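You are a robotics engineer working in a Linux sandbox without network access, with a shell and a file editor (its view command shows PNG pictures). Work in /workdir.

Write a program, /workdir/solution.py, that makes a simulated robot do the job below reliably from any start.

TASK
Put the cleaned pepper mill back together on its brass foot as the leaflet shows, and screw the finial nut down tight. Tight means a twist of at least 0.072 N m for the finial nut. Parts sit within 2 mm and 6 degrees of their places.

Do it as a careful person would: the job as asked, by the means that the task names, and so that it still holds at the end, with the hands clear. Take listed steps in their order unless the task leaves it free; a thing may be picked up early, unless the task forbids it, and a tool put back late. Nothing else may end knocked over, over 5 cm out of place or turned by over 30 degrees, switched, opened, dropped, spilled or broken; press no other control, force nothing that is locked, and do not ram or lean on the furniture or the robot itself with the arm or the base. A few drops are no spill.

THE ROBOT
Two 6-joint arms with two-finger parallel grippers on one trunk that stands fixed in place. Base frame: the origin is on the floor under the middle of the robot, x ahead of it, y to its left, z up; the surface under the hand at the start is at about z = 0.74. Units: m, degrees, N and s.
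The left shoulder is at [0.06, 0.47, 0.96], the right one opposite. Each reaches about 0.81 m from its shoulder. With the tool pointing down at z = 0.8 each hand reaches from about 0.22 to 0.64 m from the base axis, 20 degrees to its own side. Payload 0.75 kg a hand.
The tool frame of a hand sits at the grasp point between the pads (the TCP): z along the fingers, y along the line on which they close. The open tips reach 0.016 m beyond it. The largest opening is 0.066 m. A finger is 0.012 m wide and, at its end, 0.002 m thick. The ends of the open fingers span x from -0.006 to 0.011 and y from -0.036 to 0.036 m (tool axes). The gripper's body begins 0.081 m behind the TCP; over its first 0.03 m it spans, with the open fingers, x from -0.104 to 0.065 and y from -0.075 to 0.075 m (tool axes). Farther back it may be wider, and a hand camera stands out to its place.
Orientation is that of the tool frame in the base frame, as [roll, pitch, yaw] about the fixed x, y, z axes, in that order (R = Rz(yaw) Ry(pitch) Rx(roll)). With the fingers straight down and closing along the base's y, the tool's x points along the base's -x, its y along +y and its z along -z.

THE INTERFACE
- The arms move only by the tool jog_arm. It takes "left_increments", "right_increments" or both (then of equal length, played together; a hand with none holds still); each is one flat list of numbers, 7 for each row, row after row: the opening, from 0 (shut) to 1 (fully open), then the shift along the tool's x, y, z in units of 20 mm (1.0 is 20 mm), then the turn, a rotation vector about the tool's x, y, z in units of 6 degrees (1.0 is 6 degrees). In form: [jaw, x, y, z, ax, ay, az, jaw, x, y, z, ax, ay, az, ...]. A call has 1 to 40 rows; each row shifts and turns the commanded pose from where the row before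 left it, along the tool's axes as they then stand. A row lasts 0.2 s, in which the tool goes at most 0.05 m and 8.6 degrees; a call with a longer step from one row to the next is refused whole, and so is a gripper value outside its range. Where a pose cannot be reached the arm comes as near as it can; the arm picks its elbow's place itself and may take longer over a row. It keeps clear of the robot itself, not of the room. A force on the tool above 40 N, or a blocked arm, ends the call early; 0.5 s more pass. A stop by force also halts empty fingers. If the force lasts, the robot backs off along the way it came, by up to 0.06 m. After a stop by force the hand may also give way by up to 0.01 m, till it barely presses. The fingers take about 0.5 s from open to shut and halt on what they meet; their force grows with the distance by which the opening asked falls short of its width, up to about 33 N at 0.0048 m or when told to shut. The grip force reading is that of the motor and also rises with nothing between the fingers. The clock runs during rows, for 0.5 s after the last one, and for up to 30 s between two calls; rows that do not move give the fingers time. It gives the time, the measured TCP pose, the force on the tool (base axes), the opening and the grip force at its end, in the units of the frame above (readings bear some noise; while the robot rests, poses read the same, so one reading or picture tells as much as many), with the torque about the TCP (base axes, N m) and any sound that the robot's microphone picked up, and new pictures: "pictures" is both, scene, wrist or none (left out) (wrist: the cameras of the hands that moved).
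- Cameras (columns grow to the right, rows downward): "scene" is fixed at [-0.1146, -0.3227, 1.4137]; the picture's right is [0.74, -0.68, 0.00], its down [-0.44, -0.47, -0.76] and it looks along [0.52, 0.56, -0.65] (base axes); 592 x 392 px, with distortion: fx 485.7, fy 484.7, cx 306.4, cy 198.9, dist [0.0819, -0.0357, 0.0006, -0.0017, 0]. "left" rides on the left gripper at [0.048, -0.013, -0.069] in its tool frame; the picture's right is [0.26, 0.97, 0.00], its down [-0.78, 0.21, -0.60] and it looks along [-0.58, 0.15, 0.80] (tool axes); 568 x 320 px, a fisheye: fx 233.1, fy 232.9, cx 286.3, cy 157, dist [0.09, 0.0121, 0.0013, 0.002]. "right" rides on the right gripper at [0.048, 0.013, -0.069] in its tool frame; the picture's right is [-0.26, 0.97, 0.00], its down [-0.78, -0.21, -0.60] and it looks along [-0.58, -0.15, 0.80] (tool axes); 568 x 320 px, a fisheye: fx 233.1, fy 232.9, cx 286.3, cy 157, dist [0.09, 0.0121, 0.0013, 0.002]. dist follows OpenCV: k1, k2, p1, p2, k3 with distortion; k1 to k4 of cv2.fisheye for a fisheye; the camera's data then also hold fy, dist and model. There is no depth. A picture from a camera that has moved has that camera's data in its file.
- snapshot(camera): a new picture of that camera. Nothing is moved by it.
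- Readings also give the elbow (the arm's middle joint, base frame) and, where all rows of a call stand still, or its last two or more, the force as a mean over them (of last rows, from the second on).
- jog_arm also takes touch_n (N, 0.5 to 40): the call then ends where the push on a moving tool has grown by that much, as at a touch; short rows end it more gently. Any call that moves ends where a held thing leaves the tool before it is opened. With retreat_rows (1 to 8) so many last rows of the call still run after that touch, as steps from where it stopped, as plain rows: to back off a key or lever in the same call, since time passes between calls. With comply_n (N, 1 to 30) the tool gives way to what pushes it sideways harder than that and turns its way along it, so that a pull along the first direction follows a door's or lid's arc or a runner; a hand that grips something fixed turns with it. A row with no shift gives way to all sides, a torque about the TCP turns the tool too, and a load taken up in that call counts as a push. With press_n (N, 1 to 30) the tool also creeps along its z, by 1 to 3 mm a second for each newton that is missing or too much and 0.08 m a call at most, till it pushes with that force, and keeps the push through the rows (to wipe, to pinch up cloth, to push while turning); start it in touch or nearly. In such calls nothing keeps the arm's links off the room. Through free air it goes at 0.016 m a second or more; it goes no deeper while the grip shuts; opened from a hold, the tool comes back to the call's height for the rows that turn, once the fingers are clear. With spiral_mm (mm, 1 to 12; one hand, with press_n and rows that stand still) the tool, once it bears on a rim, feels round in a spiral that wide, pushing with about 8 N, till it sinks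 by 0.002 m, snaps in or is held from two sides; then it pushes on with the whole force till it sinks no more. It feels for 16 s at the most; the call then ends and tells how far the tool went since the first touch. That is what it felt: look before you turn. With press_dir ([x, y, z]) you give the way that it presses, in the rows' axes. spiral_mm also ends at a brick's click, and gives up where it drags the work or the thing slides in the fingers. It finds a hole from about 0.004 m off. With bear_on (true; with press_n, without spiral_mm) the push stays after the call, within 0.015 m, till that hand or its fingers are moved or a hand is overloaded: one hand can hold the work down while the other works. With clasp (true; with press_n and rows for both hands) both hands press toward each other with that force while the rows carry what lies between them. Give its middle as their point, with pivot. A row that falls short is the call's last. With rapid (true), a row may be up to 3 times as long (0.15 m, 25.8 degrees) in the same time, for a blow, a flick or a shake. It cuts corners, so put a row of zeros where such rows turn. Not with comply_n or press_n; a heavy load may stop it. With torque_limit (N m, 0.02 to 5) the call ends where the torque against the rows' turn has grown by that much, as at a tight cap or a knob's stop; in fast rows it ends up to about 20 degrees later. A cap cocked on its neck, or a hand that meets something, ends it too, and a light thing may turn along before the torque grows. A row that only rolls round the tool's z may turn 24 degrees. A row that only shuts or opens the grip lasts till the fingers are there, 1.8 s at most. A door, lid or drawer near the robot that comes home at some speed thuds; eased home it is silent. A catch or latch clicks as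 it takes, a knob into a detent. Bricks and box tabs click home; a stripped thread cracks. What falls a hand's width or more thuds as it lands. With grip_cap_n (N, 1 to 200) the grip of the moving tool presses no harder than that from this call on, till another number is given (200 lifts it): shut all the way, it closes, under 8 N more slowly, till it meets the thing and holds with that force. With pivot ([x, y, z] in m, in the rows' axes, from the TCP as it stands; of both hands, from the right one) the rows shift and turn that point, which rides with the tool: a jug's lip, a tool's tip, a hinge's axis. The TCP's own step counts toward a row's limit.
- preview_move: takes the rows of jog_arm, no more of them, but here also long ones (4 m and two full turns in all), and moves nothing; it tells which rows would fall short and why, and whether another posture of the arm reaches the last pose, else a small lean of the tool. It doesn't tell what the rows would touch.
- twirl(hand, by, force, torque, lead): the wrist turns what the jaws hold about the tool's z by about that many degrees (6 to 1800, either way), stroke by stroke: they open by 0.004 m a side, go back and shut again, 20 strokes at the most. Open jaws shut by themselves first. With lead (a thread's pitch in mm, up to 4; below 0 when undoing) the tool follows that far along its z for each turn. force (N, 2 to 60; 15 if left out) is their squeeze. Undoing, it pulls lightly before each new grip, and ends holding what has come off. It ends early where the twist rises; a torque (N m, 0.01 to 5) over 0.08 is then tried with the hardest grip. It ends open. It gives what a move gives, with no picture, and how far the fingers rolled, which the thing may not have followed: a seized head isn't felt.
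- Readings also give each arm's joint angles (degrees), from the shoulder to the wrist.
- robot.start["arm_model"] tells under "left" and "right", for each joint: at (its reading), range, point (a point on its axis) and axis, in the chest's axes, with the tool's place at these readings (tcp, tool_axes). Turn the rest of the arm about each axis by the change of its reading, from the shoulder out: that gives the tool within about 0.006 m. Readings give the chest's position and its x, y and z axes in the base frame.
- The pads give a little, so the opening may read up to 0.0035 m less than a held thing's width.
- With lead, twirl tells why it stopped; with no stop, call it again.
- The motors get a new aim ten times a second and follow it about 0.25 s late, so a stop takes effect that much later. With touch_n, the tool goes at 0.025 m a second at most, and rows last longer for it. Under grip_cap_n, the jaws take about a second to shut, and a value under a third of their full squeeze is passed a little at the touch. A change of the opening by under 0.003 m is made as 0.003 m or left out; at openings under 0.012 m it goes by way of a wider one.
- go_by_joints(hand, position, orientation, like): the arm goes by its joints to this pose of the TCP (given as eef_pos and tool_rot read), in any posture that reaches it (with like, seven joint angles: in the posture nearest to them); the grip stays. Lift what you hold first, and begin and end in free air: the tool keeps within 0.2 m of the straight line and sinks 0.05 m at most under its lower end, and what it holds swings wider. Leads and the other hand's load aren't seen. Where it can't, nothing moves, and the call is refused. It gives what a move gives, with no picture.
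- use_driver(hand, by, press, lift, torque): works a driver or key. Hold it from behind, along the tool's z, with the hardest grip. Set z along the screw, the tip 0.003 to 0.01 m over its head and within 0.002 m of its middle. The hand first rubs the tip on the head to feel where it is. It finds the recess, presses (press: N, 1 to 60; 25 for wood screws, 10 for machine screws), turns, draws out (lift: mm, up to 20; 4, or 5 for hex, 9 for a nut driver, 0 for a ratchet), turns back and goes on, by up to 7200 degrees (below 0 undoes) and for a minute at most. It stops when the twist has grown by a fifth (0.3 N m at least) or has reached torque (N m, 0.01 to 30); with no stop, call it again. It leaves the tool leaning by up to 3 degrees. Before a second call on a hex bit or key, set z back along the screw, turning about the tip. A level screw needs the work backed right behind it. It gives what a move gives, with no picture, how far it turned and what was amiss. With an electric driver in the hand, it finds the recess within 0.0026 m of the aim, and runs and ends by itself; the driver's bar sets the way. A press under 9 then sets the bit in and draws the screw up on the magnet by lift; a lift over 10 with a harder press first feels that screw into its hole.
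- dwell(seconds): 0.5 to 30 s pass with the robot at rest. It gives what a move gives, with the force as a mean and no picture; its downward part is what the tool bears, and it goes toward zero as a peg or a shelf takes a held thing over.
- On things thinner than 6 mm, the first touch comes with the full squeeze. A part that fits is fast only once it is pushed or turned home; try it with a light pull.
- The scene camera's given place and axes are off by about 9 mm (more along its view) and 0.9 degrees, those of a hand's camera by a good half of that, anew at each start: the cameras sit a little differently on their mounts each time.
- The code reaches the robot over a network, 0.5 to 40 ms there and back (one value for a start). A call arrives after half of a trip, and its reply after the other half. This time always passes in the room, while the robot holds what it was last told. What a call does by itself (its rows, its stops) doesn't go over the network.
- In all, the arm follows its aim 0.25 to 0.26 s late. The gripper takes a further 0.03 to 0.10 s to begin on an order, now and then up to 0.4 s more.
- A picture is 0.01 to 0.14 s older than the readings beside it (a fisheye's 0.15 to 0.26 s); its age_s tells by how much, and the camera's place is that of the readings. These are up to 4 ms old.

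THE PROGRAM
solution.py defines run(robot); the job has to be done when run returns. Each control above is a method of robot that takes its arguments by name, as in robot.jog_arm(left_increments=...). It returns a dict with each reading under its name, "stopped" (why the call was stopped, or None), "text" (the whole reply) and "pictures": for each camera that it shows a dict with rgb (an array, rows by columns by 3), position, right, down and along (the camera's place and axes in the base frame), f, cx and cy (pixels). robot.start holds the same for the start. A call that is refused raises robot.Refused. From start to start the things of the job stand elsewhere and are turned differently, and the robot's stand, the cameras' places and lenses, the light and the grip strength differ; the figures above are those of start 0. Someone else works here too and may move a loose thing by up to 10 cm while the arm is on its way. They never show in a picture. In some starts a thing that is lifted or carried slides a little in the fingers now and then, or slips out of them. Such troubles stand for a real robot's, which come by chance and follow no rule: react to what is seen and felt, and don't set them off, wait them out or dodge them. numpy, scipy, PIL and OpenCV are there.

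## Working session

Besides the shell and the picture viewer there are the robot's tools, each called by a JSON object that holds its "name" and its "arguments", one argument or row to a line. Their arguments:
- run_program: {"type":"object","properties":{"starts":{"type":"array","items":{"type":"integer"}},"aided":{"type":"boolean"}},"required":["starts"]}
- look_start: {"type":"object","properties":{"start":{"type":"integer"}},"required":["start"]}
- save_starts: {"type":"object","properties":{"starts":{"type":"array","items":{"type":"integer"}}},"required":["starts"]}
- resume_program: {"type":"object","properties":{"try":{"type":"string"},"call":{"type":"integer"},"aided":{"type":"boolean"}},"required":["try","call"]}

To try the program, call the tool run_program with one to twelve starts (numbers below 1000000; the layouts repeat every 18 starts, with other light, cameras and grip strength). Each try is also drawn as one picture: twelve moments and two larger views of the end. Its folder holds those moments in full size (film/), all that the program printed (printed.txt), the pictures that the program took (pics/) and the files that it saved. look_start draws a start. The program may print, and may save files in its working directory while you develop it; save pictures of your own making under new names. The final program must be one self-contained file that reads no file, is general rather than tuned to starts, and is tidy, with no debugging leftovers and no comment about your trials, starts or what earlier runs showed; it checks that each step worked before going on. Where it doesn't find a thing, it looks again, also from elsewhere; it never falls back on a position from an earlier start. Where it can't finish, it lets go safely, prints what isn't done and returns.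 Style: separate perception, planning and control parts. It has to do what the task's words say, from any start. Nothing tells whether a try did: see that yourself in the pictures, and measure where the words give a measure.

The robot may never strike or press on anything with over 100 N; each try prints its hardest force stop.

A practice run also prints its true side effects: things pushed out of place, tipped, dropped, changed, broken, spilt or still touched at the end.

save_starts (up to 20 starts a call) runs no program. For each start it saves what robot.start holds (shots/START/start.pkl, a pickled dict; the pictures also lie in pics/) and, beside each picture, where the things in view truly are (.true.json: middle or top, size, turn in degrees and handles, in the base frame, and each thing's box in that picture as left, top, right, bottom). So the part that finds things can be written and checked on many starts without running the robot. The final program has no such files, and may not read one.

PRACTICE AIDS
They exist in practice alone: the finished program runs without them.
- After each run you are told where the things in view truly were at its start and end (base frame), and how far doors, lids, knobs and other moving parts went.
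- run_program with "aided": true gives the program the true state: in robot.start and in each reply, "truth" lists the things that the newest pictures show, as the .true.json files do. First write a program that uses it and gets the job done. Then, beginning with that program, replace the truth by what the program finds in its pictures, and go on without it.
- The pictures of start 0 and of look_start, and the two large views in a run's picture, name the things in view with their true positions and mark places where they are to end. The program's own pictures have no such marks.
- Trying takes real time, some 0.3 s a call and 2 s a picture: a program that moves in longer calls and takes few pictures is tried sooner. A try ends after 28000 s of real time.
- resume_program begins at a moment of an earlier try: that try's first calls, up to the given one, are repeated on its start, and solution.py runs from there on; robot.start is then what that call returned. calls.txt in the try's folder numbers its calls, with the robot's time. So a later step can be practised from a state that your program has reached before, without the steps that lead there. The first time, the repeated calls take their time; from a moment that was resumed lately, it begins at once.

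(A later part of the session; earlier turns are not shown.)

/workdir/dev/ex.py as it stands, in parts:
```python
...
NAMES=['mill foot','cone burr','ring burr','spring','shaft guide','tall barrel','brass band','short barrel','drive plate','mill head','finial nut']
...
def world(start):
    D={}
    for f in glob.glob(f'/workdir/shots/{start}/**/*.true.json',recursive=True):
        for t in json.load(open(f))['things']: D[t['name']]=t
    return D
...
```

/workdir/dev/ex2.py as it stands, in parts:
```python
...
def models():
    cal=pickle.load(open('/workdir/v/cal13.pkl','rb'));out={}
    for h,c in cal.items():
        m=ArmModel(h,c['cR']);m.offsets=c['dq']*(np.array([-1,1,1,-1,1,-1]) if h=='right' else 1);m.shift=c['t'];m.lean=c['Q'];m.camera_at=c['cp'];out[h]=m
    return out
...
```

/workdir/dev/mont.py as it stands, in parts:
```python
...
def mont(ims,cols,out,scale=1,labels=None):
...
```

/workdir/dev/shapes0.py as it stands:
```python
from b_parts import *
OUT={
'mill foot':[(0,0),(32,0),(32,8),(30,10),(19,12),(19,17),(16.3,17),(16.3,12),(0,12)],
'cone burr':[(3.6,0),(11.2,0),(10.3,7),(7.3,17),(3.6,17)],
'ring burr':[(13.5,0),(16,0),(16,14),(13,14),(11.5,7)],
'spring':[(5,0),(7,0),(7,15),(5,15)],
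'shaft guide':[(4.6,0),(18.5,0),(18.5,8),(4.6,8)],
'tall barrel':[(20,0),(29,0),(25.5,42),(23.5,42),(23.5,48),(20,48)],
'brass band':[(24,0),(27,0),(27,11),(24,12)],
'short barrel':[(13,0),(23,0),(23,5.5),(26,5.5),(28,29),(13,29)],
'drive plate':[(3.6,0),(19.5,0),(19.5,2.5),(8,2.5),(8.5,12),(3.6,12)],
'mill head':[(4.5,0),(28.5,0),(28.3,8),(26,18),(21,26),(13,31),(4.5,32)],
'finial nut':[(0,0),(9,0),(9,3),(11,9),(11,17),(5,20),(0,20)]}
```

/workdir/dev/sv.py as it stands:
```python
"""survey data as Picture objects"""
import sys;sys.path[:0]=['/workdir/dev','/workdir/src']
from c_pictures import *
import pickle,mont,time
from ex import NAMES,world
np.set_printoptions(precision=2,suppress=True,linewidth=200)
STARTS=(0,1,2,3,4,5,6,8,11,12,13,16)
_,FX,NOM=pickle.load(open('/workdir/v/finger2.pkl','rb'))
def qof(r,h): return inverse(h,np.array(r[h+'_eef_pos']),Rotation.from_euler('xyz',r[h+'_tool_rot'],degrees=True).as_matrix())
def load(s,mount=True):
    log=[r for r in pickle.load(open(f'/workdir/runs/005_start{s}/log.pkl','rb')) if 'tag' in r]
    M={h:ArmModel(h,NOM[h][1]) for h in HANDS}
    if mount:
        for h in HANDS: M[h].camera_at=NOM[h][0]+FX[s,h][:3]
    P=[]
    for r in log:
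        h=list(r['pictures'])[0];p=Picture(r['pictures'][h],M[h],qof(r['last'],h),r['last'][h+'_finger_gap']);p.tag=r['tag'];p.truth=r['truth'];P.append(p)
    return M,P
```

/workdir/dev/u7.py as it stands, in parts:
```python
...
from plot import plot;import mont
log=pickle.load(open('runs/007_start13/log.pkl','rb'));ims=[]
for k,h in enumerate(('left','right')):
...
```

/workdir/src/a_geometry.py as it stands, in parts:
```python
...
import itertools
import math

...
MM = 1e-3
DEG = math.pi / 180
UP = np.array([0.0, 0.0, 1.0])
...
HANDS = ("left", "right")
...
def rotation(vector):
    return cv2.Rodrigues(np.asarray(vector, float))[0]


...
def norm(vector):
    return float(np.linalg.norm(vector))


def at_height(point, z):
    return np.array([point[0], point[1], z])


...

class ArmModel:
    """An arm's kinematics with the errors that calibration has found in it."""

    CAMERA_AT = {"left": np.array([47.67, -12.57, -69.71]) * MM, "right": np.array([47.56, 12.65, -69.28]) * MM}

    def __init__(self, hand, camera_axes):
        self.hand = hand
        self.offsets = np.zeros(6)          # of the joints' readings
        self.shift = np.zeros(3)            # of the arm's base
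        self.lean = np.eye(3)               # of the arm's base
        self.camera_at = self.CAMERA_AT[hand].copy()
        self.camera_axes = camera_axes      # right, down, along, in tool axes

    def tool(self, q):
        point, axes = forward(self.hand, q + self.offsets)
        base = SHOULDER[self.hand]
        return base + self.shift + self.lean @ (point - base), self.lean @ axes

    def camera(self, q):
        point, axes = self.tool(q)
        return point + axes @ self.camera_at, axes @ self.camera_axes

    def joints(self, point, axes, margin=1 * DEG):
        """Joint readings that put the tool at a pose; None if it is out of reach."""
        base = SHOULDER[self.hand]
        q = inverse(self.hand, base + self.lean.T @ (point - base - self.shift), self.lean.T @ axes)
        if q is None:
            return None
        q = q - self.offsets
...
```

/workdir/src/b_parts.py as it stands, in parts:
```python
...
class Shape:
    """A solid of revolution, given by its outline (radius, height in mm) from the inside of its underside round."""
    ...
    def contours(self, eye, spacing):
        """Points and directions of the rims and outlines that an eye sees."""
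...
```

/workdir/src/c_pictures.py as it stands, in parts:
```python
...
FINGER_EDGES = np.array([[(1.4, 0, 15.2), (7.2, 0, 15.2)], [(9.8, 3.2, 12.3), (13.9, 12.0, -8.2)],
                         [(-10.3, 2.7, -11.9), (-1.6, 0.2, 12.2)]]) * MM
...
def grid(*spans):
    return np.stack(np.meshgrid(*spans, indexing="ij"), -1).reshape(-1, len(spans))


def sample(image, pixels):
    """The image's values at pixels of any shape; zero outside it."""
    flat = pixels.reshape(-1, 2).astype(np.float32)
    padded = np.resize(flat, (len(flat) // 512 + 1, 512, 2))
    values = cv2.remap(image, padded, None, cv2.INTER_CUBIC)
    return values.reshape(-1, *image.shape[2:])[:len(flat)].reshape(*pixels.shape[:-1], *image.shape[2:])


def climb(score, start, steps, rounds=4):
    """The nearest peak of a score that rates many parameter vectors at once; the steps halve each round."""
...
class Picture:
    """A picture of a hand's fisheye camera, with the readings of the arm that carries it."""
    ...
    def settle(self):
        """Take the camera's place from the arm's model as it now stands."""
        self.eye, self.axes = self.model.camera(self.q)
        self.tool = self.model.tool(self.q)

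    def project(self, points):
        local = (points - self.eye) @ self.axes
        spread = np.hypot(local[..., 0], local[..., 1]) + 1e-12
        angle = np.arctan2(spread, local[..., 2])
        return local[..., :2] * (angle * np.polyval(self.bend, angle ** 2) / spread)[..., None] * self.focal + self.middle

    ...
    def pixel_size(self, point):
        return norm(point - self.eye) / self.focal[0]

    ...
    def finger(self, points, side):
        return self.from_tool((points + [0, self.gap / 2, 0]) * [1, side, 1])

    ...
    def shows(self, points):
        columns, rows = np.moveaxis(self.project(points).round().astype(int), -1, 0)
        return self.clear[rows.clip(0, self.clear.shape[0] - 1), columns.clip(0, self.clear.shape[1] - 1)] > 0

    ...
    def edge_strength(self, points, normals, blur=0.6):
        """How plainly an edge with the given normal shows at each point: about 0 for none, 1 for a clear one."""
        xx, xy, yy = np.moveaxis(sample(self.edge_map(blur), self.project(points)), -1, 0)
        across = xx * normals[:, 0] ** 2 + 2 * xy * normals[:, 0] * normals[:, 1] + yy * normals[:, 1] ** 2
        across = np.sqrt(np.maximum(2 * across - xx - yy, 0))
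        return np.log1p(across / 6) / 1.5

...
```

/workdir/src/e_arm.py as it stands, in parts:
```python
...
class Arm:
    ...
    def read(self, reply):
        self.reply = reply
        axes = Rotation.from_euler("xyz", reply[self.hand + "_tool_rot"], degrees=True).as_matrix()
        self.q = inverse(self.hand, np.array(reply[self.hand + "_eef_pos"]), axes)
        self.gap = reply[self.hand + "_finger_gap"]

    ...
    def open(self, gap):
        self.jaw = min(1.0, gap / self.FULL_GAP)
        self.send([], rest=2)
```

View /workdir/v/a.png

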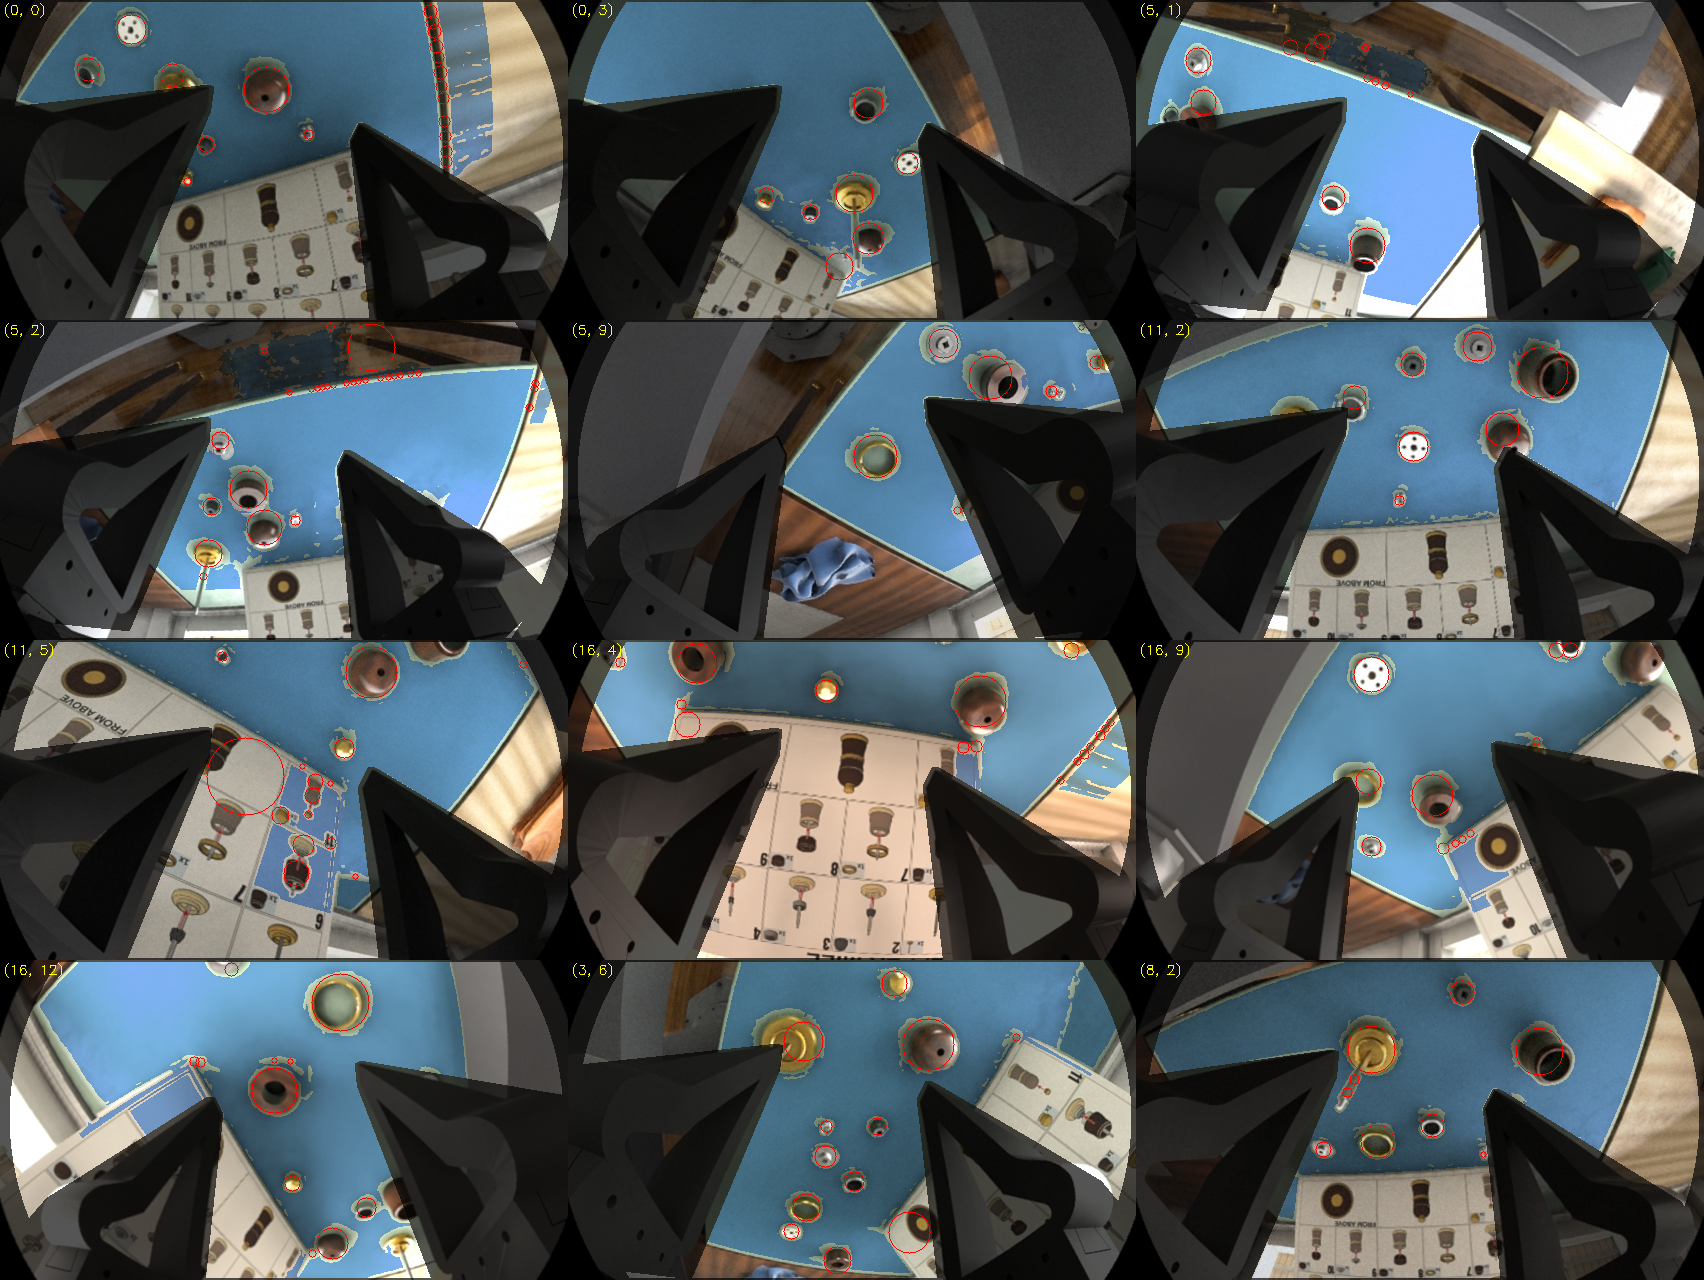

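```bash
cd /workdir; cat > src/d_measure.py <<'E'
from c_pictures import *
# =====================================================================
# Perception: finding and measuring parts
# =====================================================================

@dataclass
class Fit:
    """How well a shape at a place explains a picture."""

    place: np.ndarray       # middle of the shape's underside
    strength: float         # mean strength of its edges
    length: float           # of the edges in view, in pixels
    share: float            # of the edges that are in view
    height: float           # mean height of the edges that were seen, over `place`

    @property
    def evidence(self):
        return (self.strength - 0.4) * self.length


def locate(picture, shape, guess, reach, axes=np.eye(2, 3)):
    """Fit an upright shape to a picture's edges, shifting it from a guess along the given axes."""
    pixel = picture.pixel_size(guess + UP * shape.height / 2)
    spacing = max(1.5 * pixel, shape.radius / 10)
    points, directions = shape.contours(picture.eye - guess, spacing)
    shown = picture.shows(points + guess)
    if shown.sum() < 12:
        return Fit(guess, 0.0, 0.0, 0.0, 0.0)
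    points, normals = points[shown], picture.normals(points[shown] + guess, directions[shown])

    def strengths(shifts, blur=0.6, every=1):
        return picture.edge_strength(points[::every] + (guess + shifts @ axes)[:, None], normals[::every], blur)

    shifts = grid(*[np.linspace(-reach, reach, 2 * math.ceil(reach / pixel / 1.5) + 1)] * len(axes))
    shift = shifts[strengths(shifts, 1.0, 1 + len(points) // 70).mean(1).argmax()]
    shift, strength = climb(lambda shifts: strengths(shifts).mean(1), shift, 0.7 * pixel)
    weights = strengths(shift[None])[0] + 1e-6
    return Fit(guess + shift @ axes, strength, len(points) * spacing / pixel, shown.mean(), weights @ points[:, 2] / weights.sum())


def find_mount(pictures):
    """Shift a hand's camera in its model till the fingers lie where these pictures show them."""
    along = np.concatenate([np.linspace(a, b, count) for (a, b), count in zip(FINGER_EDGES, (6, 10, 12))])
    directions = np.repeat(np.diff(FINGER_EDGES, axis=1)[:, 0], (6, 10, 12), axis=0)
    edges = []
    for picture in pictures:
        for side in (-1, 1):
            points = picture.finger(along, side)
            outward = side * picture.normals(points, picture.finger(along + directions, side) - points)
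            edges.append((picture, points, outward))

    def contrast(shifts):
        total = 0
        for picture, points, outward in edges:
            green = picture.tones @ np.float32([-1, 2.2, -1])
            pixels = picture.project(points - (shifts @ picture.tool[1].T)[:, None])
            total = total + np.clip(sample(green, pixels - 2 * outward) - sample(green, pixels + 2 * outward), -0.3, 0.4).mean(1)
        return total

    def sharpness(shifts):
        return sum(picture.edge_strength(points - (shifts @ picture.tool[1].T)[:, None], outward).mean(1)
                   for picture, points, outward in edges) / len(edges)

    shifts = grid(np.arange(-12, 13, 1.2), np.arange(-12, 13, 1.2), np.arange(-16, 17, 2.5)) * MM
    shift, _ = climb(contrast, shifts[contrast(shifts).argmax()], np.array([0.6, 0.6, 1.2]) * MM, 2)
    return climb(sharpness, shift, np.array([0.3, 0.3, 0.5]) * MM)
E
sed -i 's/^import math$/import math\nfrom dataclasses import dataclass/' src/a_geometry.py
cat > dev/w8.py <<'E'
from sv import *
from d_measure import *
for s in STARTS:
    M,P=load(s,False)
    for h in HANDS:
        Q=[p for p in P if p.model.hand==h][-4:];t=time.time();x,sc=find_mount(Q);print(s,h,x*1e3,FX[s,h][:3]*1e3,'%.2f %.1fs'%(sc,time.time()-t))
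E
python3 dev/w8.py
```

```text
0 left [ -9.68  -2.4  -17.37] [-0.06  1.32 -4.55] 0.10 0.2s
0 right [ 10.99 -11.66  12.85] [ 0.97  2.58 -3.52] 0.10 0.2s
1 left [ 11.4   -2.18 -25.64] [-5.33  1.04 11.86] 0.19 0.1s
1 right [ 12.49 -10.5   12.03] [-3.04  2.43  0.32] 0.14 0.1s
2 left [ 6.49 11.4  12.35] [ 2.    1.88 -6.6 ] 0.20 0.1s
2 right [ 7.12 10.84 16.73] [-0.49 -0.41  0.56] 0.12 0.1s
3 left [10.42 -5.7  20.78] [-0.08  1.37 -6.2 ] 0.20 0.1s
3 right [ 9.   -6.04 13.83] [-4.22  8.11  3.84] 0.11 0.2s
4 left [-1.8  10.95  5.71] [-2.19 -1.13  5.35] 0.10 0.1s
4 right [  0.86  -8.78 -14.18] [-5.88  3.28  6.09] 0.12 0.1s
5 left [-13.09 -11.51 -16.04] [  8.47   3.31 -10.78] 0.14 0.1s
5 right [-8.33 10.87  6.76] [-3.24 -0.25 -6.05] 0.15 0.1s
6 left [12.04 11.32  6.66] [ 4.38 -4.52  6.16] 0.14 0.1s
6 right [-7.01  8.85 23.5 ] [ 1.18 -0.61 -5.2 ] 0.23 0.1s
8 left [ 6.79 -4.88 17.31] [0.09 3.95 1.93] 0.16 0.1s
8 right [-5.25 13.2  15.15] [-1.61 -0.62  2.24] 0.12 0.1s
11 left [ -1.35 -11.48  -7.4 ] [-2.31 -0.09  2.65] 0.16 0.1s
11 right [ 5.66  5.44 14.97] [-1.22 -4.87  1.57] 0.10 0.1s
12 left [-2.81 -6.9  18.66] [ 0.25 -3.92  6.41] 0.42 0.2s
12 right [-6.68 11.32 16.38] [-0.74  1.76  0.52] 0.10 0.1s
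13 left [ -4.76 -12.04  14.37] [2.22 2.95 2.55] 0.20 0.1s
13 right [  9.9  -13.24  23.29] [ 5.    2.64 -2.52] 0.11 0.2s
16 left [-11.74 -11.89 -10.59] [-0.83 -0.04 -0.22] 0.10 0.1s
16 right [  8.51  10.42 -12.01] [ 6.6   1.68 -4.53] 0.12 0.1s
```

```bash
cd /workdir; sed -i 's/outward = side \* picture.normals/outward = -side * picture.normals/' src/d_measure.py; python3 dev/w8.py
```

```text
0 left [-0.04  1.95 -4.71] [-0.06  1.32 -4.55] 1.01 0.1s
0 right [ 1.61  1.91 -3.19] [ 0.97  2.58 -3.52] 1.18 0.2s
1 left [-5.18  0.45 12.1 ] [-5.33  1.04 11.86] 0.98 0.1s
1 right [-2.85  2.51  0.29] [-3.04  2.43  0.32] 1.00 0.1s
2 left [ 2.14  1.76 -6.86] [ 2.    1.88 -6.6 ] 1.01 0.1s
2 right [-0.79 -0.38  0.12] [-0.49 -0.41  0.56] 0.85 0.1s
3 left [ 0.04  1.24 -6.09] [-0.08  1.37 -6.2 ] 0.78 0.1s
3 right [-4.09  7.72  3.58] [-4.22  8.11  3.84] 1.04 0.1s
4 left [-2.1  -0.23  4.96] [-2.19 -1.13  5.35] 1.21 0.1s
4 right [-6.15  3.82  5.97] [-5.88  3.28  6.09] 1.16 0.1s
5 left [  9.26   3.75 -10.6 ] [  8.47   3.31 -10.78] 1.27 0.1s
5 right [-3.41 -0.23 -6.51] [-3.24 -0.25 -6.05] 1.28 0.1s
6 left [ 4.16 -4.76  5.69] [ 4.38 -4.52  6.16] 1.19 0.1s
6 right [ 1.24 -0.86 -5.26] [ 1.18 -0.61 -5.2 ] 1.14 0.1s
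8 left [-0.26  4.46  1.74] [0.09 3.95 1.93] 0.88 0.1s
8 right [-1.39 -0.86  2.21] [-1.61 -0.62  2.24] 1.03 0.2s
11 left [-2.36 -0.68  2.79] [-2.31 -0.09  2.65] 1.12 0.1s
11 right [-1.35 -4.88  1.39] [-1.22 -4.87  1.57] 1.44 0.1s
12 left [ 0.64 -4.5   6.55] [ 0.25 -3.92  6.41] 0.84 0.1s
12 right [-0.79  1.72  0.69] [-0.74  1.76  0.52] 0.84 0.1s
13 left [2.29 2.62 2.94] [2.22 2.95 2.55] 0.95 0.1s
13 right [ 4.57  2.4  -3.11] [ 5.    2.64 -2.52] 1.16 0.1s
16 left [-0.38 -0.3  -0.41] [-0.83 -0.04 -0.22] 1.13 0.1s
16 right [ 6.79  1.27 -4.5 ] [ 6.6   1.68 -4.53] 0.83 0.1s
```

```bash
cd /workdir; python3 - <<'E'
s=open('src/a_geometry.py').read()
old=s[s.index('class ArmModel:'):s.index('    def tool(self, q):')]
new='''class ArmModel:
    """An arm's kinematics with the errors that calibration has found in it."""

    CAMERA_AT = {"left": np.array([47.67, -12.57, -69.71]) * MM, "right": np.array([47.56, 12.65, -69.28]) * MM}
    FINGERTIPS = np.array([0.005, 0.0, 0.012])
    # How large the errors may be: joint readings, place and lean of the base, turn and place of the camera.
    SPREAD = np.repeat([2.5 * DEG, 8 * MM, 0.5 * DEG, 0.3 * DEG, 0.4 * MM], [6, 3, 2, 3, 3])

    def __init__(self, hand, camera_axes):
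        self.hand = hand
        self.mount_at, self.mount_axes = self.CAMERA_AT[hand].copy(), camera_axes      # in tool axes
        self.set_errors(np.zeros(len(self.SPREAD)))

    def set_errors(self, errors):
        self.errors = errors
        self.offsets, self.shift, self.lean = errors[:6], errors[6:9], rotation([*errors[9:11], 0])
        turn = rotation(errors[11:14])
        self.camera_at = self.FINGERTIPS + turn @ (self.mount_at - self.FINGERTIPS) + errors[14:]
        self.camera_axes = turn @ self.mount_axes

'''
s=s.replace(old,new);open('src/a_geometry.py','w').write(s)
E
cat > src/d2_calibration.py <<'E'
from d_measure import *
# =====================================================================
# Perception: calibration of the arms from what they see
# =====================================================================

@dataclass(eq=False)
class Mark:
    """A place where a thing stands or stood."""

    place: np.ndarray


@dataclass
class Sighting:
    hand: str
    q: np.ndarray
    ray: np.ndarray         # toward a point of the thing's axis, in the camera's axes
    height: float           # of that point
    mark: Mark
    error: float            # angle


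class Calibration:
    """Bundle adjustment: the arms' errors and the marks' places that best explain all sightings."""

    def __init__(self, models):
        self.models, self.sightings = models, []

    def add(self, picture, fit, mark):
        point = fit.place + UP * fit.height
        ray = (point - picture.eye) @ picture.axes
        error = (0.25 + 1.5 / math.sqrt(fit.length) + (1 - fit.share)) / picture.focal[0]
        self.sightings.append(Sighting(picture.model.hand, picture.q, ray / norm(ray), point[2], mark, error))

    def solve(self, rounds=3, tolerance=1.5):
        """Sightings that are off by much more than `tolerance` times their error count for little."""
        marks = list(dict.fromkeys(s.mark for s in self.sightings))
        spread = ArmModel.SPREAD
        for _ in range(rounds):
            size = 2 * len(spread) + 2 * len(marks)
            prior = np.r_[np.tile(spread, 2), np.full(2 * len(marks), 0.1)] ** -2
            normal = np.diag(prior)
            gradient = prior * np.r_[self.models["left"].errors, self.models["right"].errors, np.zeros(2 * len(marks))]
            for index, hand in enumerate(HANDS):
                sightings = [s for s in self.sightings if s.hand == hand]
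                if not sightings:
                    continue
                misses, by_errors, by_place = self.linearise(self.models[hand], sightings)
                slopes = np.zeros((len(sightings), 3, size))
                slopes[..., index * len(spread):(index + 1) * len(spread)] = by_errors
                for slope, sighting, block in zip(slopes, sightings, by_place):
                    first = 2 * len(spread) + 2 * marks.index(sighting.mark)
                    slope[:, first:first + 2] = block
                weighted = (slopes / (1 + (misses ** 2).sum(1) / tolerance ** 2)[:, None, None]).reshape(-1, size)
                normal += weighted.T @ slopes.reshape(-1, size)
                gradient += weighted.T @ misses.ravel()
            step = -np.linalg.solve(normal, gradient)
            for hand, change in zip(HANDS, step[:2 * len(spread)].reshape(2, -1)):
                self.models[hand].set_errors(self.models[hand].errors + change)
            for mark, change in zip(marks, step[2 * len(spread):].reshape(-1, 2)):
                mark.place = mark.place + [*change, 0]

    @staticmethod
    def linearise(model, sightings):
        """Misses in units of each sighting's error, and their slopes by the arm's errors and by the mark's place."""
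        postures, posture_of = np.unique([s.q for s in sightings], axis=0, return_inverse=True)
        points = np.array([at_height(s.mark.place, s.height) for s in sightings])
        rays, errors = np.array([s.ray for s in sightings]), np.array([[s.error] for s in sightings])
        known = model.errors

        def misses(change=0.0, shift=0.0):
            model.set_errors(known + change)
            eyes, axes = (np.array(values)[posture_of.ravel()] for values in zip(*map(model.camera, postures)))
            local = np.einsum("ni,nij->nj", points + shift - eyes, axes)
            return (local / np.linalg.norm(local, axis=1, keepdims=True) - rays) / errors

        by_errors = np.stack([misses(change=1e-6 * unit) for unit in np.eye(len(known))], -1)
        by_place = np.stack([misses(shift=1e-6 * unit) for unit in np.eye(2, 3)], -1)
        present = misses()
        return present, (by_errors - present[..., None]) / 1e-6, (by_place - present[..., None]) / 1e-6
E
cat > dev/w9.py <<'E'
"""reference calibration of the survey data, from the true places"""
from sv import *
from d2_calibration import *
from shapes0 import OUT
SH={n:Shape(*o) for n,o in OUT.items()}
class Fixed(Mark):
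    def __setattr__(s,k,v):
        if not hasattr(s,k): object.__setattr__(s,k,v)
def tsolve(C,marks,rounds,tol):
    # pin the marks by strong fake sightings is awkward: solve with marks frozen
    for h in HANDS:
        S=[s for s in C.sightings if s.hand==h];m=C.models[h]
        for i in range(rounds):
            r,J,_=C.linearise(m,S);w=1/(1+(r**2).sum(1)/tol**2);Jw=(J*w[:,None,None]).reshape(-1,17);pr=m.SPREAD**-2.
            m.set_errors(m.errors-np.linalg.solve(Jw.T@J.reshape(-1,17)+np.diag(pr),Jw.T@r.ravel()+pr*m.errors))
def resid(C): return np.concatenate([np.linalg.norm(C.linearise(C.models[h],S)[0],axis=1)*[s.error*233 for s in S] for h in HANDS for S in [[s for s in C.sightings if s.hand==h]]])
if __name__=='__main__':
  out={}
  for s in STARTS:
    M,P=load(s,False);W=world(s)
    for p in P:
        for t in p.truth: W[t['name']]=t
    for h in HANDS:
        M[h].mount_at=M[h].mount_at+find_mount([p for p in P if p.model.hand==h][-4:])[0];M[h].set_errors(M[h].errors)
    P=[p for p in P if p.tag=='cal'];marks={n:Mark(at_height(W[n]['centre'],0.74)) for n in NAMES}
    for reach,tol in ((0.03,10),(0.008,3),(0.003,1.5)):
        C=Calibration(M)
        for p in P:
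            p.settle()
            for n in NAMES:
                if reach>0.01 and SH[n].radius<0.018: continue
                f=locate(p,SH[n],marks[n].place,reach)
                if f.share>0.8 and f.strength>0.55: C.add(p,f,marks[n])
        tsolve(C,marks,6,tol)
    r=resid(C);C.solve();r2=resid(C)
    print(s,len(r),np.percentile(r,[50,90]),np.percentile(r2,[50,90]),*[(M[h].errors[:6]/DEG,M[h].errors[6:9]*1e3) for h in HANDS])
    tsolve(C,marks,1,1.5)
    out[s]=({h:(M[h].mount_at,M[h].errors) for h in HANDS},{n:m.place for n,m in marks.items()},W)
  pickle.dump(out,open('v/ref.pkl','wb'))
E
time python3 dev/w9.py
```

```text
0 68 [0.41 1.34] [0.36 0.92] (array([-0.93,  0.26, -0.34,  2.55,  1.41,  3.56]), array([-0.03,  2.86, -0.5 ])) (array([ 0.98,  0.02, -0.16, -3.88,  0.09,  2.62]), array([ 0.02, -2.86, -0.46]))
1 50 [0.41 1.36] [0.32 1.18] (array([-0.03, -0.02,  0.09, -1.  ,  3.19, -0.21]), array([ 0.42, -1.48, -0.85])) (array([-0.65, -0.08, -0.29,  1.05,  1.86, -3.3 ]), array([-0.42,  1.48, -1.52]))
2 61 [0.46 1.39] [0.34 1.4 ] (array([ 1.27,  0.42,  0.09, -5.33,  1.25,  7.23]), array([ 0.16, -4.12, -0.58])) (array([-1.52,  0.03, -0.61,  3.6 ,  0.76, -0.02]), array([-0.16,  4.11, -3.42]))
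3 65 [0.35 1.15] [0.32 1.09] (array([ 0.78,  0.16, -0.76,  0.08, -3.05,  2.78]), array([-0.15, -2.4 , -2.97])) (array([-0.54, -0.13, -0.23,  4.77,  1.36,  0.79]), array([ 0.15,  2.4 , -5.63]))
4 61 [0.43 1.13] [0.31 1.05] (array([-1.38, -0.87,  0.02,  5.53, -0.01,  4.51]), array([ 0.2 ,  2.6 , -1.61])) (array([ 1.06, -0.01, -0.3 , -1.36,  2.83,  1.74]), array([-0.2 , -2.61,  0.84]))
5 70 [0.53 1.33] [0.4  1.17] (array([-0.59,  0.88, -0.29, -0.28,  1.05, -1.87]), array([ 0.03, -0.7 ,  3.75])) (array([ 0.56,  0.02, -0.04, -3.08, -0.7 , -5.25]), array([-0.01,  0.7 , -1.26]))
6 63 [0.48 1.1 ] [0.33 0.74] (array([-0.2 , -0.5 , -0.11,  0.33,  0.25,  1.96]), array([ 0.1 ,  0.73, -1.22])) (array([ 0.03, -0.01,  0.01,  0.25, -0.05,  1.15]), array([-0.12, -0.74, -1.24]))
8 58 [0.54 1.3 ] [0.27 1.39] (array([-0.75, -0.29, -0.06,  1.22, -0.8 ,  1.38]), array([-0.09,  0.13,  1.27])) (array([ 0.88, -0.64, -0.03, -2.71, -0.32,  2.64]), array([ 0.08, -0.13, -7.39]))
11 48 [0.48 1.35] [0.38 1.12] (array([-1.13, -0.16, -0.56,  2.99,  3.61,  2.26]), array([ 0.87,  2.86, -8.42])) (array([-0.27, -0.65,  0.16, -1.53, -0.07, -1.28]), array([-0.87, -2.84, -5.75]))
12 53 [0.38 1.6 ] [0.26 1.15] (array([-0.25, -0.55, -0.17,  0.6 , -0.51, -0.47]), array([ 0.88, -0.52, -3.32])) (array([-1.16,  0.7 , -0.46,  3.36, -1.64,  4.59]), array([-0.88,  0.52,  2.78]))
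13 62 [0.4  1.42] [0.27 0.88] (array([ 1.71,  0.58,  0.06, -3.12, -1.68, -2.99]), array([-1.72,  2.4 , -1.06])) (array([ 1.06,  0.45, -0.18, -1.78,  3.38,  0.11]), array([ 1.73, -2.4 ,  3.62]))
16 51 [0.51 1.18] [0.44 0.98] (array([-0.59,  0.48, -0.16,  1.42, -0.02,  1.14]), array([ 0.14,  0.17, -0.43])) (array([ 0.36, -0.02, -1.  , -1.12,  0.92, -1.29]), array([-0.14, -0.17, -4.86]))
real	0m16.801s
user	0m17.049s
sys	0m0.176s
```

```bash
cd /workdir; cat >> dev/sv.py <<'E'
def ref(s):
    R=pickle.load(open('/workdir/v/ref.pkl','rb'))[s];M,P=load(s,False)
    for h in HANDS: M[h].mount_at=R[0][h][0];M[h].set_errors(R[0][h][1])
    for p in P: p.settle()
    return M,[p for p in P if p.tag=='cal'],R[1],R[2]
def closeups(run,tags):
    class F:
        def __init__(s,r,h): s.r=r;s.hand=h
        def camera(s,q): return s.r['cam']
        def tool(s,q): return s.r['tool']
    out=[];gap=0.066
    for r in pickle.load(open(f'/workdir/runs/{run}/log.pkl','rb')):
        if (r.get('tag') or '').startswith(tags):
            h=list(r['pictures'])[0];p=Picture(r['pictures'][h],F(r,h),None,r['gap'] if 'gap' in r else r['last'][h+'_finger_gap']);p.tag=r['tag'];p.truth={t['name']:t for t in r['truth']};p.r=r;out.append(p)
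    return out
E
cat > dev/x1.py <<'E'
from sv import *
from d2_calibration import *
from shapes0 import OUT
SH={n:Shape(*o) for n,o in OUT.items()}
V={n:[] for n in NAMES}
for s in STARTS:
    M,P,pl,W=ref(s)
    for p in P:
        for n in NAMES:
            f=locate(p,SH[n],pl[n],0.002)
            if f.share>0.9 and f.strength>0.55 and p.pixel_size(f.place)<0.0014: V[n].append((p,f.place))
for run in ('007_start13','009_start13','010_start13','011_start13'):
    for p in closeups(run,('pre','at')):
        for n in NAMES:
            t=p.truth.get(n)
            if t and abs(t['centre'][2]-0.74-t['size'][2]/2)<0.002 and t['tilt']<2:
                f=locate(p,SH[n],at_height(t['centre'],0.74),0.003)
                if f.share>0.8 and f.strength>0.5 and p.pixel_size(f.place)<0.0011: V[n].append((p,f.place))
ims=[]
for n in NAMES:
    S=SH[n];rs=np.arange(1,S.radius*1e3+4,0.25)*MM;zs=np.arange(-3,S.height*1e3+4,0.5)*MM;G=grid(zs,rs);acc=np.zeros(len(G));wt=np.zeros(len(G))
    a=np.linspace(0,2*np.pi,24,endpoint=False)
    views=sorted(V[n],key=lambda v:v[0].pixel_size(v[1]))[:45]
    for p,c in views:
        pts=np.stack([G[:,1:]*np.cos(a),G[:,1:]*np.sin(a),G[:,:1]+0*a],-1).reshape(-1,3);d=np.tile(np.c_[-np.sin(a),np.cos(a),0*a],(len(G),1))
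        w=p.shows(pts+c)/p.pixel_size(c)
        acc+=(p.edge_strength((pts+c)[None],p.normals(pts+c,d))[0]*w).reshape(-1,24).sum(1);wt+=w.reshape(-1,24).sum(1)
    im=(acc/wt).reshape(len(zs),len(rs));k=min(400/(len(rs)*0.25),440/(len(zs)*0.5))
    im=cv2.applyColorMap(np.clip(im/im.max()*255,0,255).astype(np.uint8),cv2.COLORMAP_TURBO);im=cv2.resize(im,None,fx=k*0.25,fy=k*0.5,interpolation=cv2.INTER_CUBIC)[::-1].copy()
    f=lambda r,z:(int((r-1+0.125)*k),int(im.shape[0]-(z+3+0.25)*k))
    cv2.polylines(im,[np.array([f(*v) for v in OUT[n]])],True,(255,255,255))
    for r in range(2,40,2): cv2.putText(im,str(r),(f(r,0)[0]-4,im.shape[0]-2),0,0.3,(255,255,255))
    for z in range(0,52,2): cv2.putText(im,str(z),(0,f(0,z)[1]+3),0,0.3,(255,255,255))
    ims.append(im);print(n,len(V[n]))
mont.mont(ims,4,'v/a.png',1,NAMES)
E
time python3 dev/x1.py
```

```text
mill foot 31
cone burr 36
ring burr 26
spring 34
shaft guide 26
tall barrel 19
brass band 34
short barrel 29
drive plate 31
mill head 25
finial nut 39
real	0m16.299s
user	0m20.534s
sys	0m1.648s
```

View /workdir/v/a.png

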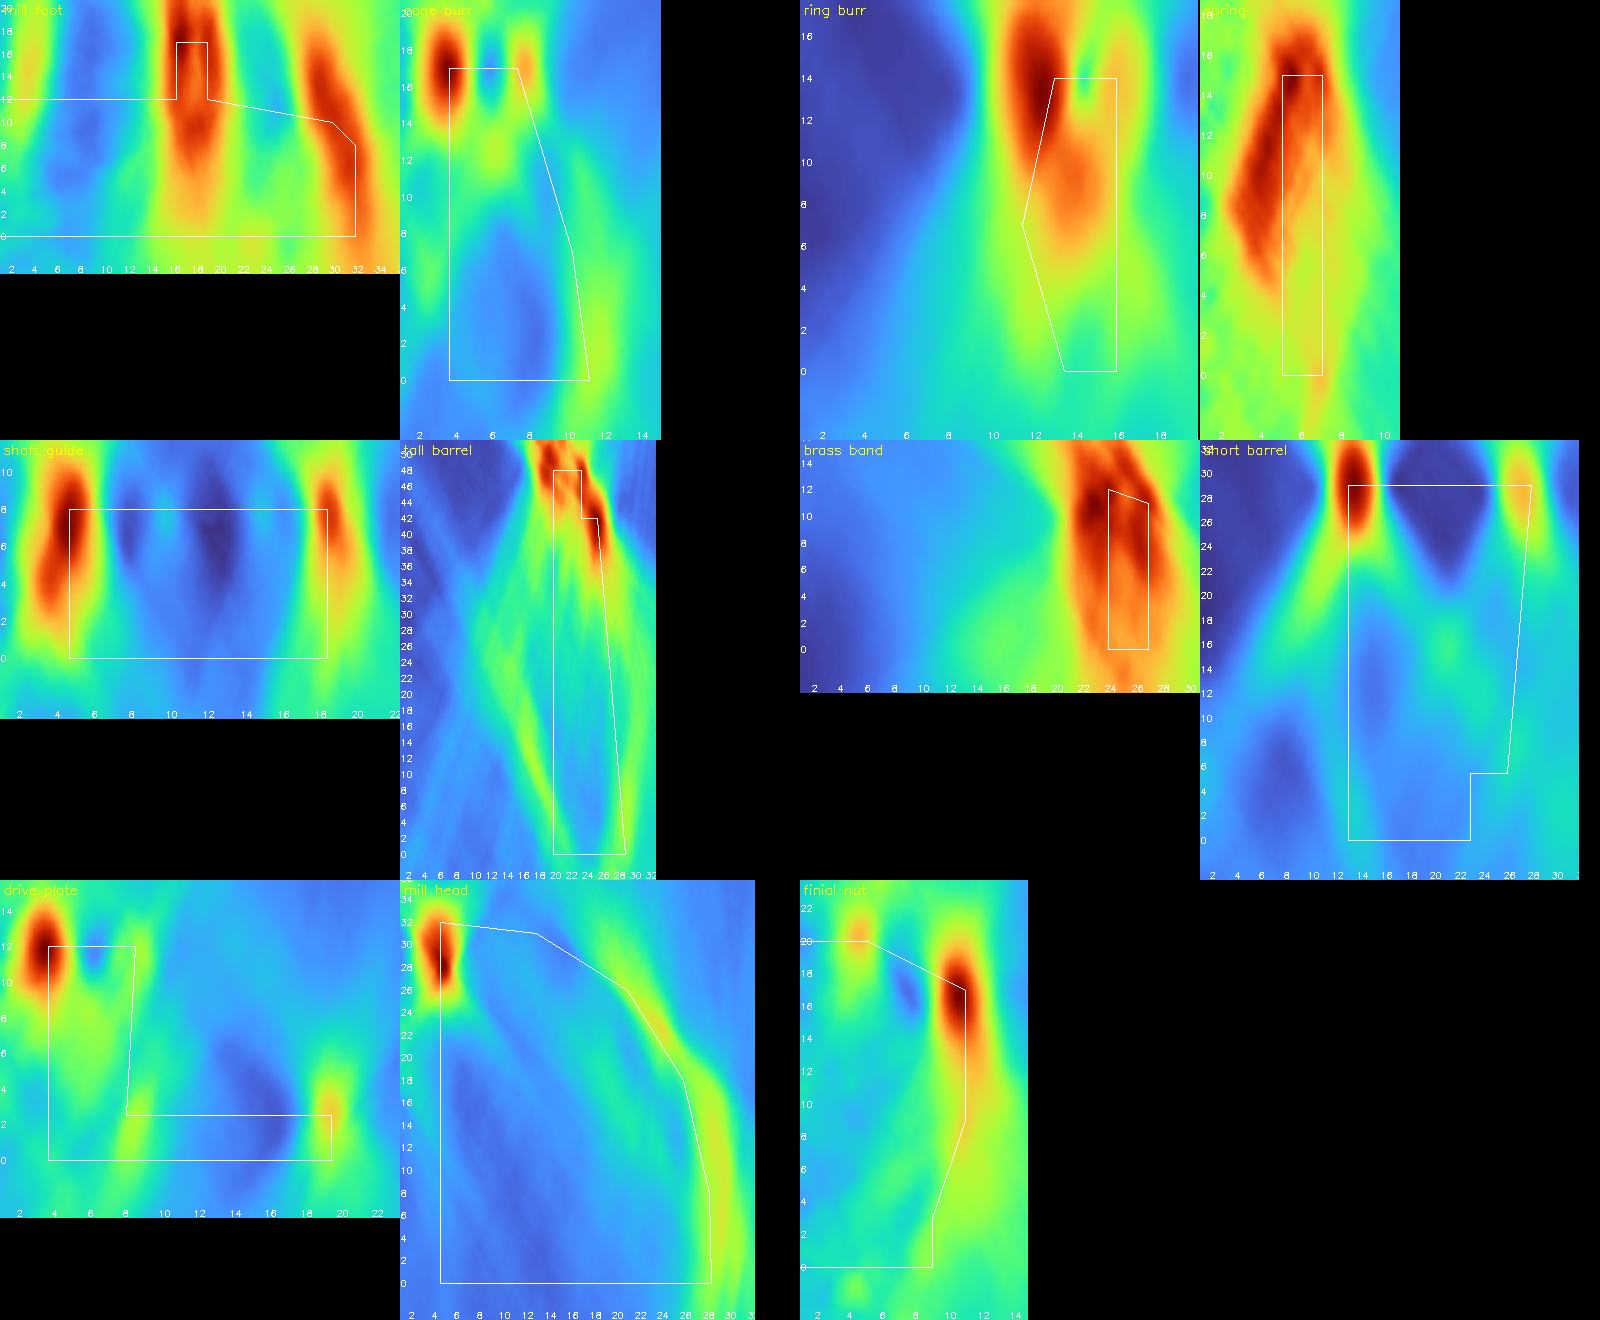

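```bash
cd /workdir; sed -i 's/r=resid(C);C.solve();r2=resid(C)/r=r2=resid(C)/' dev/w9.py; cat > dev/x2.py <<'E'
from sv import *
from d2_calibration import *
from shapes0 import OUT
import multiprocessing as mp
cv2.setNumThreads(1)
# which coordinates are free: (vertex list, axis)
FREE={'mill foot':[([1],0),([2],0),([2],1),([3],0),([3],1),([4,5],0),([4],1),([5,6],1),([6,7],0)],
'cone burr':[([1],0),([2],0),([2],1),([3],0),([3,4],1),([0,4],0)],
'ring burr':[([0],0),([1,2],0),([2,3],1),([3],0),([4],0),([4],1)],
'spring':[([0,3],0),([1,2],0),([2,3],1),([0,1],1)],
'shaft guide':[([0,3],0),([1,2],0),([2,3],1)],
'tall barrel':[([0,6],0),([1],0),([2],0),([2],1),([3],0),([3],1),([4,5],0),([4],1),([5,6],1)],
'brass band':[([0,5],0),([1],0),([2],0),([2],1),([3],0),([3],1),([4],0),([4,5],1)],
'short barrel':[([0,5],0),([3],0),([2,3],1),([4],0),([4,5],1)],
'drive plate':[([0,5],0),([1,2],0),([2,3],1),([3],0),([4],0),([4,5],1)],
'mill head':[([0,6],0),([1],0),([2],0),([3],0),([4],0),([5],0),([6],1),([5],1)],
'finial nut':[([1,2],0),([3,4],0),([3],1),([4],1),([5],0),([5,6],1)]}
def views(n):
    V=[]
    for s in STARTS:
        M,P,pl,W=ref(s)
        for p in P:
            c=pl[n]
            if p.shows(c+Shape(*OUT[n]).contours(p.eye-c,0.003)[0]).mean()>0.9 and p.pixel_size(c)<0.0015: V.append((p,c))
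    c=at_height(world(13)[n]['centre'],0.74);C=[]
    for run in ('007_start13','009_start13','010_start13','011_start13'):
        for p in closeups(run,('pre','at')):
            t=p.truth.get(n)
            if t and norm(np.array(t['centre'][:2])-c[:2])<0.0005 and t['tilt']<1 and p.pixel_size(c)<0.0011 and p.shows(c+Shape(*OUT[n]).contours(p.eye-c,0.003)[0]).mean()>0.8: C.append(p)
    return V,C,c
def score(o,V):
    S=Shape(*o);t=0
    for p,c in V:
        pts,d=S.contours(p.eye-c,0.002);k=p.shows(pts+c);pts=pts[k]+c
        t+=(p.edge_strength(pts[None],p.normals(pts,d[k])).mean())/p.pixel_size(c)*1e-3
    return t/len(V)
def fit(n):
    V,C,c=views(n);o=np.array(OUT[n],float);V=sorted(V,key=lambda v:v[0].pixel_size(v[1]))[:36];C=C[:16];s0=None
    for step in (0.8,0.4,0.4,0.2):
        if C: c=c+[*climb(lambda X:np.array([score(o,[(p,c+[*x,0]) for p in C]) for x in X]),[0,0],0.0003,1)[0],0]
        A=V+[(p,c) for p in C];best=score(o,A);s0=s0 or best
        for ks,ax in FREE[n]:
            for sg in (1,-1):
                for i in range(3):
                    t=o.copy();t[ks,ax]+=sg*step*(1+ax*0.5);v=score(t,A)
                    if v<=best: break
                    o,best=t,v
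    print("'%s':%s, # %d %d %.3f %.3f"%(n,[tuple(round(float(a),1) for a in v) for v in o],len(V),len(C),s0,best),flush=True)
if __name__=='__main__':
    with mp.Pool(2) as p: p.map(fit,sys.argv[1:] or NAMES,1)
E
cat > dev/shapes0.py <<'E'
from b_parts import *
OUT={
'mill foot':[(0,0),(32,0),(32,6),(29,12),(19.5,12),(19.5,17),(16.3,17),(16.3,12),(0,12)],
'cone burr':[(3.6,0),(11.2,0),(10.3,7),(7.6,17),(3.6,17)],
'ring burr':[(13.5,0),(16,0),(16,14),(12.6,14),(12,7)],
'spring':[(5,0),(7,0),(7,15),(5,15)],
'shaft guide':[(4.6,0),(18.5,0),(18.5,8),(4.6,8)],
'tall barrel':[(19.6,0),(29,0),(28,20),(25.8,41),(23,42.5),(23,48),(19.6,48)],
'brass band':[(23.5,0),(26,0),(27,3),(27,9),(25.5,12),(23.5,12)],
'short barrel':[(13.3,0),(23,0),(23,5.5),(26,5.5),(27.6,29),(13.3,29)],
'drive plate':[(3.6,0),(19.5,0),(19.5,2.5),(8.3,2.5),(8.5,12),(3.6,12)],
'mill head':[(4.5,0),(28,0),(28.5,8),(26.5,18),(21,26),(13,31),(4.5,32)],
'finial nut':[(0,0),(9,0),(9,3),(11,9),(11,17),(4.6,20),(0,20)]}
E
python3 dev/w9.py | cut -c1-40; time python3 dev/x2.py
```

```text
0 66 [0.43 1.24] [0.43 1.24] (array([-0.
1 50 [0.53 1.33] [0.53 1.33] (array([ 0.
2 61 [0.46 1.47] [0.46 1.47] (array([ 1.
3 67 [0.42 1.23] [0.42 1.23] (array([-0.
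4 61 [0.35 1.  ] [0.35 1.  ] (array([-1.
5 69 [0.47 1.16] [0.47 1.16] (array([-0.
6 63 [0.46 1.  ] [0.46 1.  ] (array([-0.
8 60 [0.49 1.18] [0.49 1.18] (array([-0.
11 47 [0.47 1.43] [0.47 1.43] (array([-0
12 54 [0.42 1.18] [0.42 1.18] (array([-0
13 63 [0.47 1.1 ] [0.47 1.1 ] (array([ 0
16 51 [0.48 1.06] [0.48 1.06] (array([-0
'cone burr':[(3.6, 0.0), (11.0, 0.0), (10.3, 7.0), (7.6, 17.0), (3.6, 17.0)], # 31 7 0.770 0.771
'ring burr':[(12.7, 0.0), (15.8, 0.0), (15.8, 12.8), (12.6, 12.8), (11.6, 11.2)], # 25 4 0.769 0.831
'spring':[(5.4, -0.6), (6.8, -0.6), (6.8, 15.3), (5.4, 15.3)], # 36 4 0.638 0.656
'mill foot':[(0.0, 0.0), (29.6, 0.0), (31.2, 7.8), (29.0, 12.0), (17.9, 9.3), (17.9, 18.2), (17.1, 18.2), (17.1, 12.0), (0.0, 12.0)], # 32 6 0.610 0.659
'shaft guide':[(4.6, 0.0), (18.5, 0.0), (18.5, 7.7), (4.6, 7.7)], # 34 4 1.083 1.086
'tall barrel':[(19.4, 0.0), (28.0, 0.0), (28.0, 17.9), (25.0, 41.0), (23.0, 42.5), (23.0, 46.8), (19.4, 46.8)], # 20 4 0.647 0.714
'brass band':[(22.9, 0.0), (25.4, 0.0), (26.4, 3.9), (26.2, 11.1), (26.3, 10.8), (22.9, 10.8)], # 28 8 0.818 0.904
'short barrel':[(13.7, 0.0), (23.0, 0.0), (23.0, 1.9), (24.4, 1.9), (26.8, 28.7), (13.7, 28.7)], # 36 4 0.579 0.631
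'drive plate':[(3.6, 0.0), (19.5, 0.0), (19.5, 1.6), (8.7, 1.6), (8.9, 10.8), (3.6, 10.8)], # 36 8 0.727 0.767
'mill head':[(4.5, 0.0), (27.8, 0.0), (28.5, 8.0), (27.3, 18.0), (23.0, 26.0), (13.0, 31.0), (4.5, 31.7)], # 27 4 0.641 0.719
'finial nut':[(0.0, 0.0), (9.2, 0.0), (9.2, 3.0), (10.6, 9.9), (10.6, 15.5), (3.6, 20.0), (0.0, 20.0)], # 36 9 0.687 0.757
real	0m15.785s
user	0m29.575s
sys	0m0.734s
```

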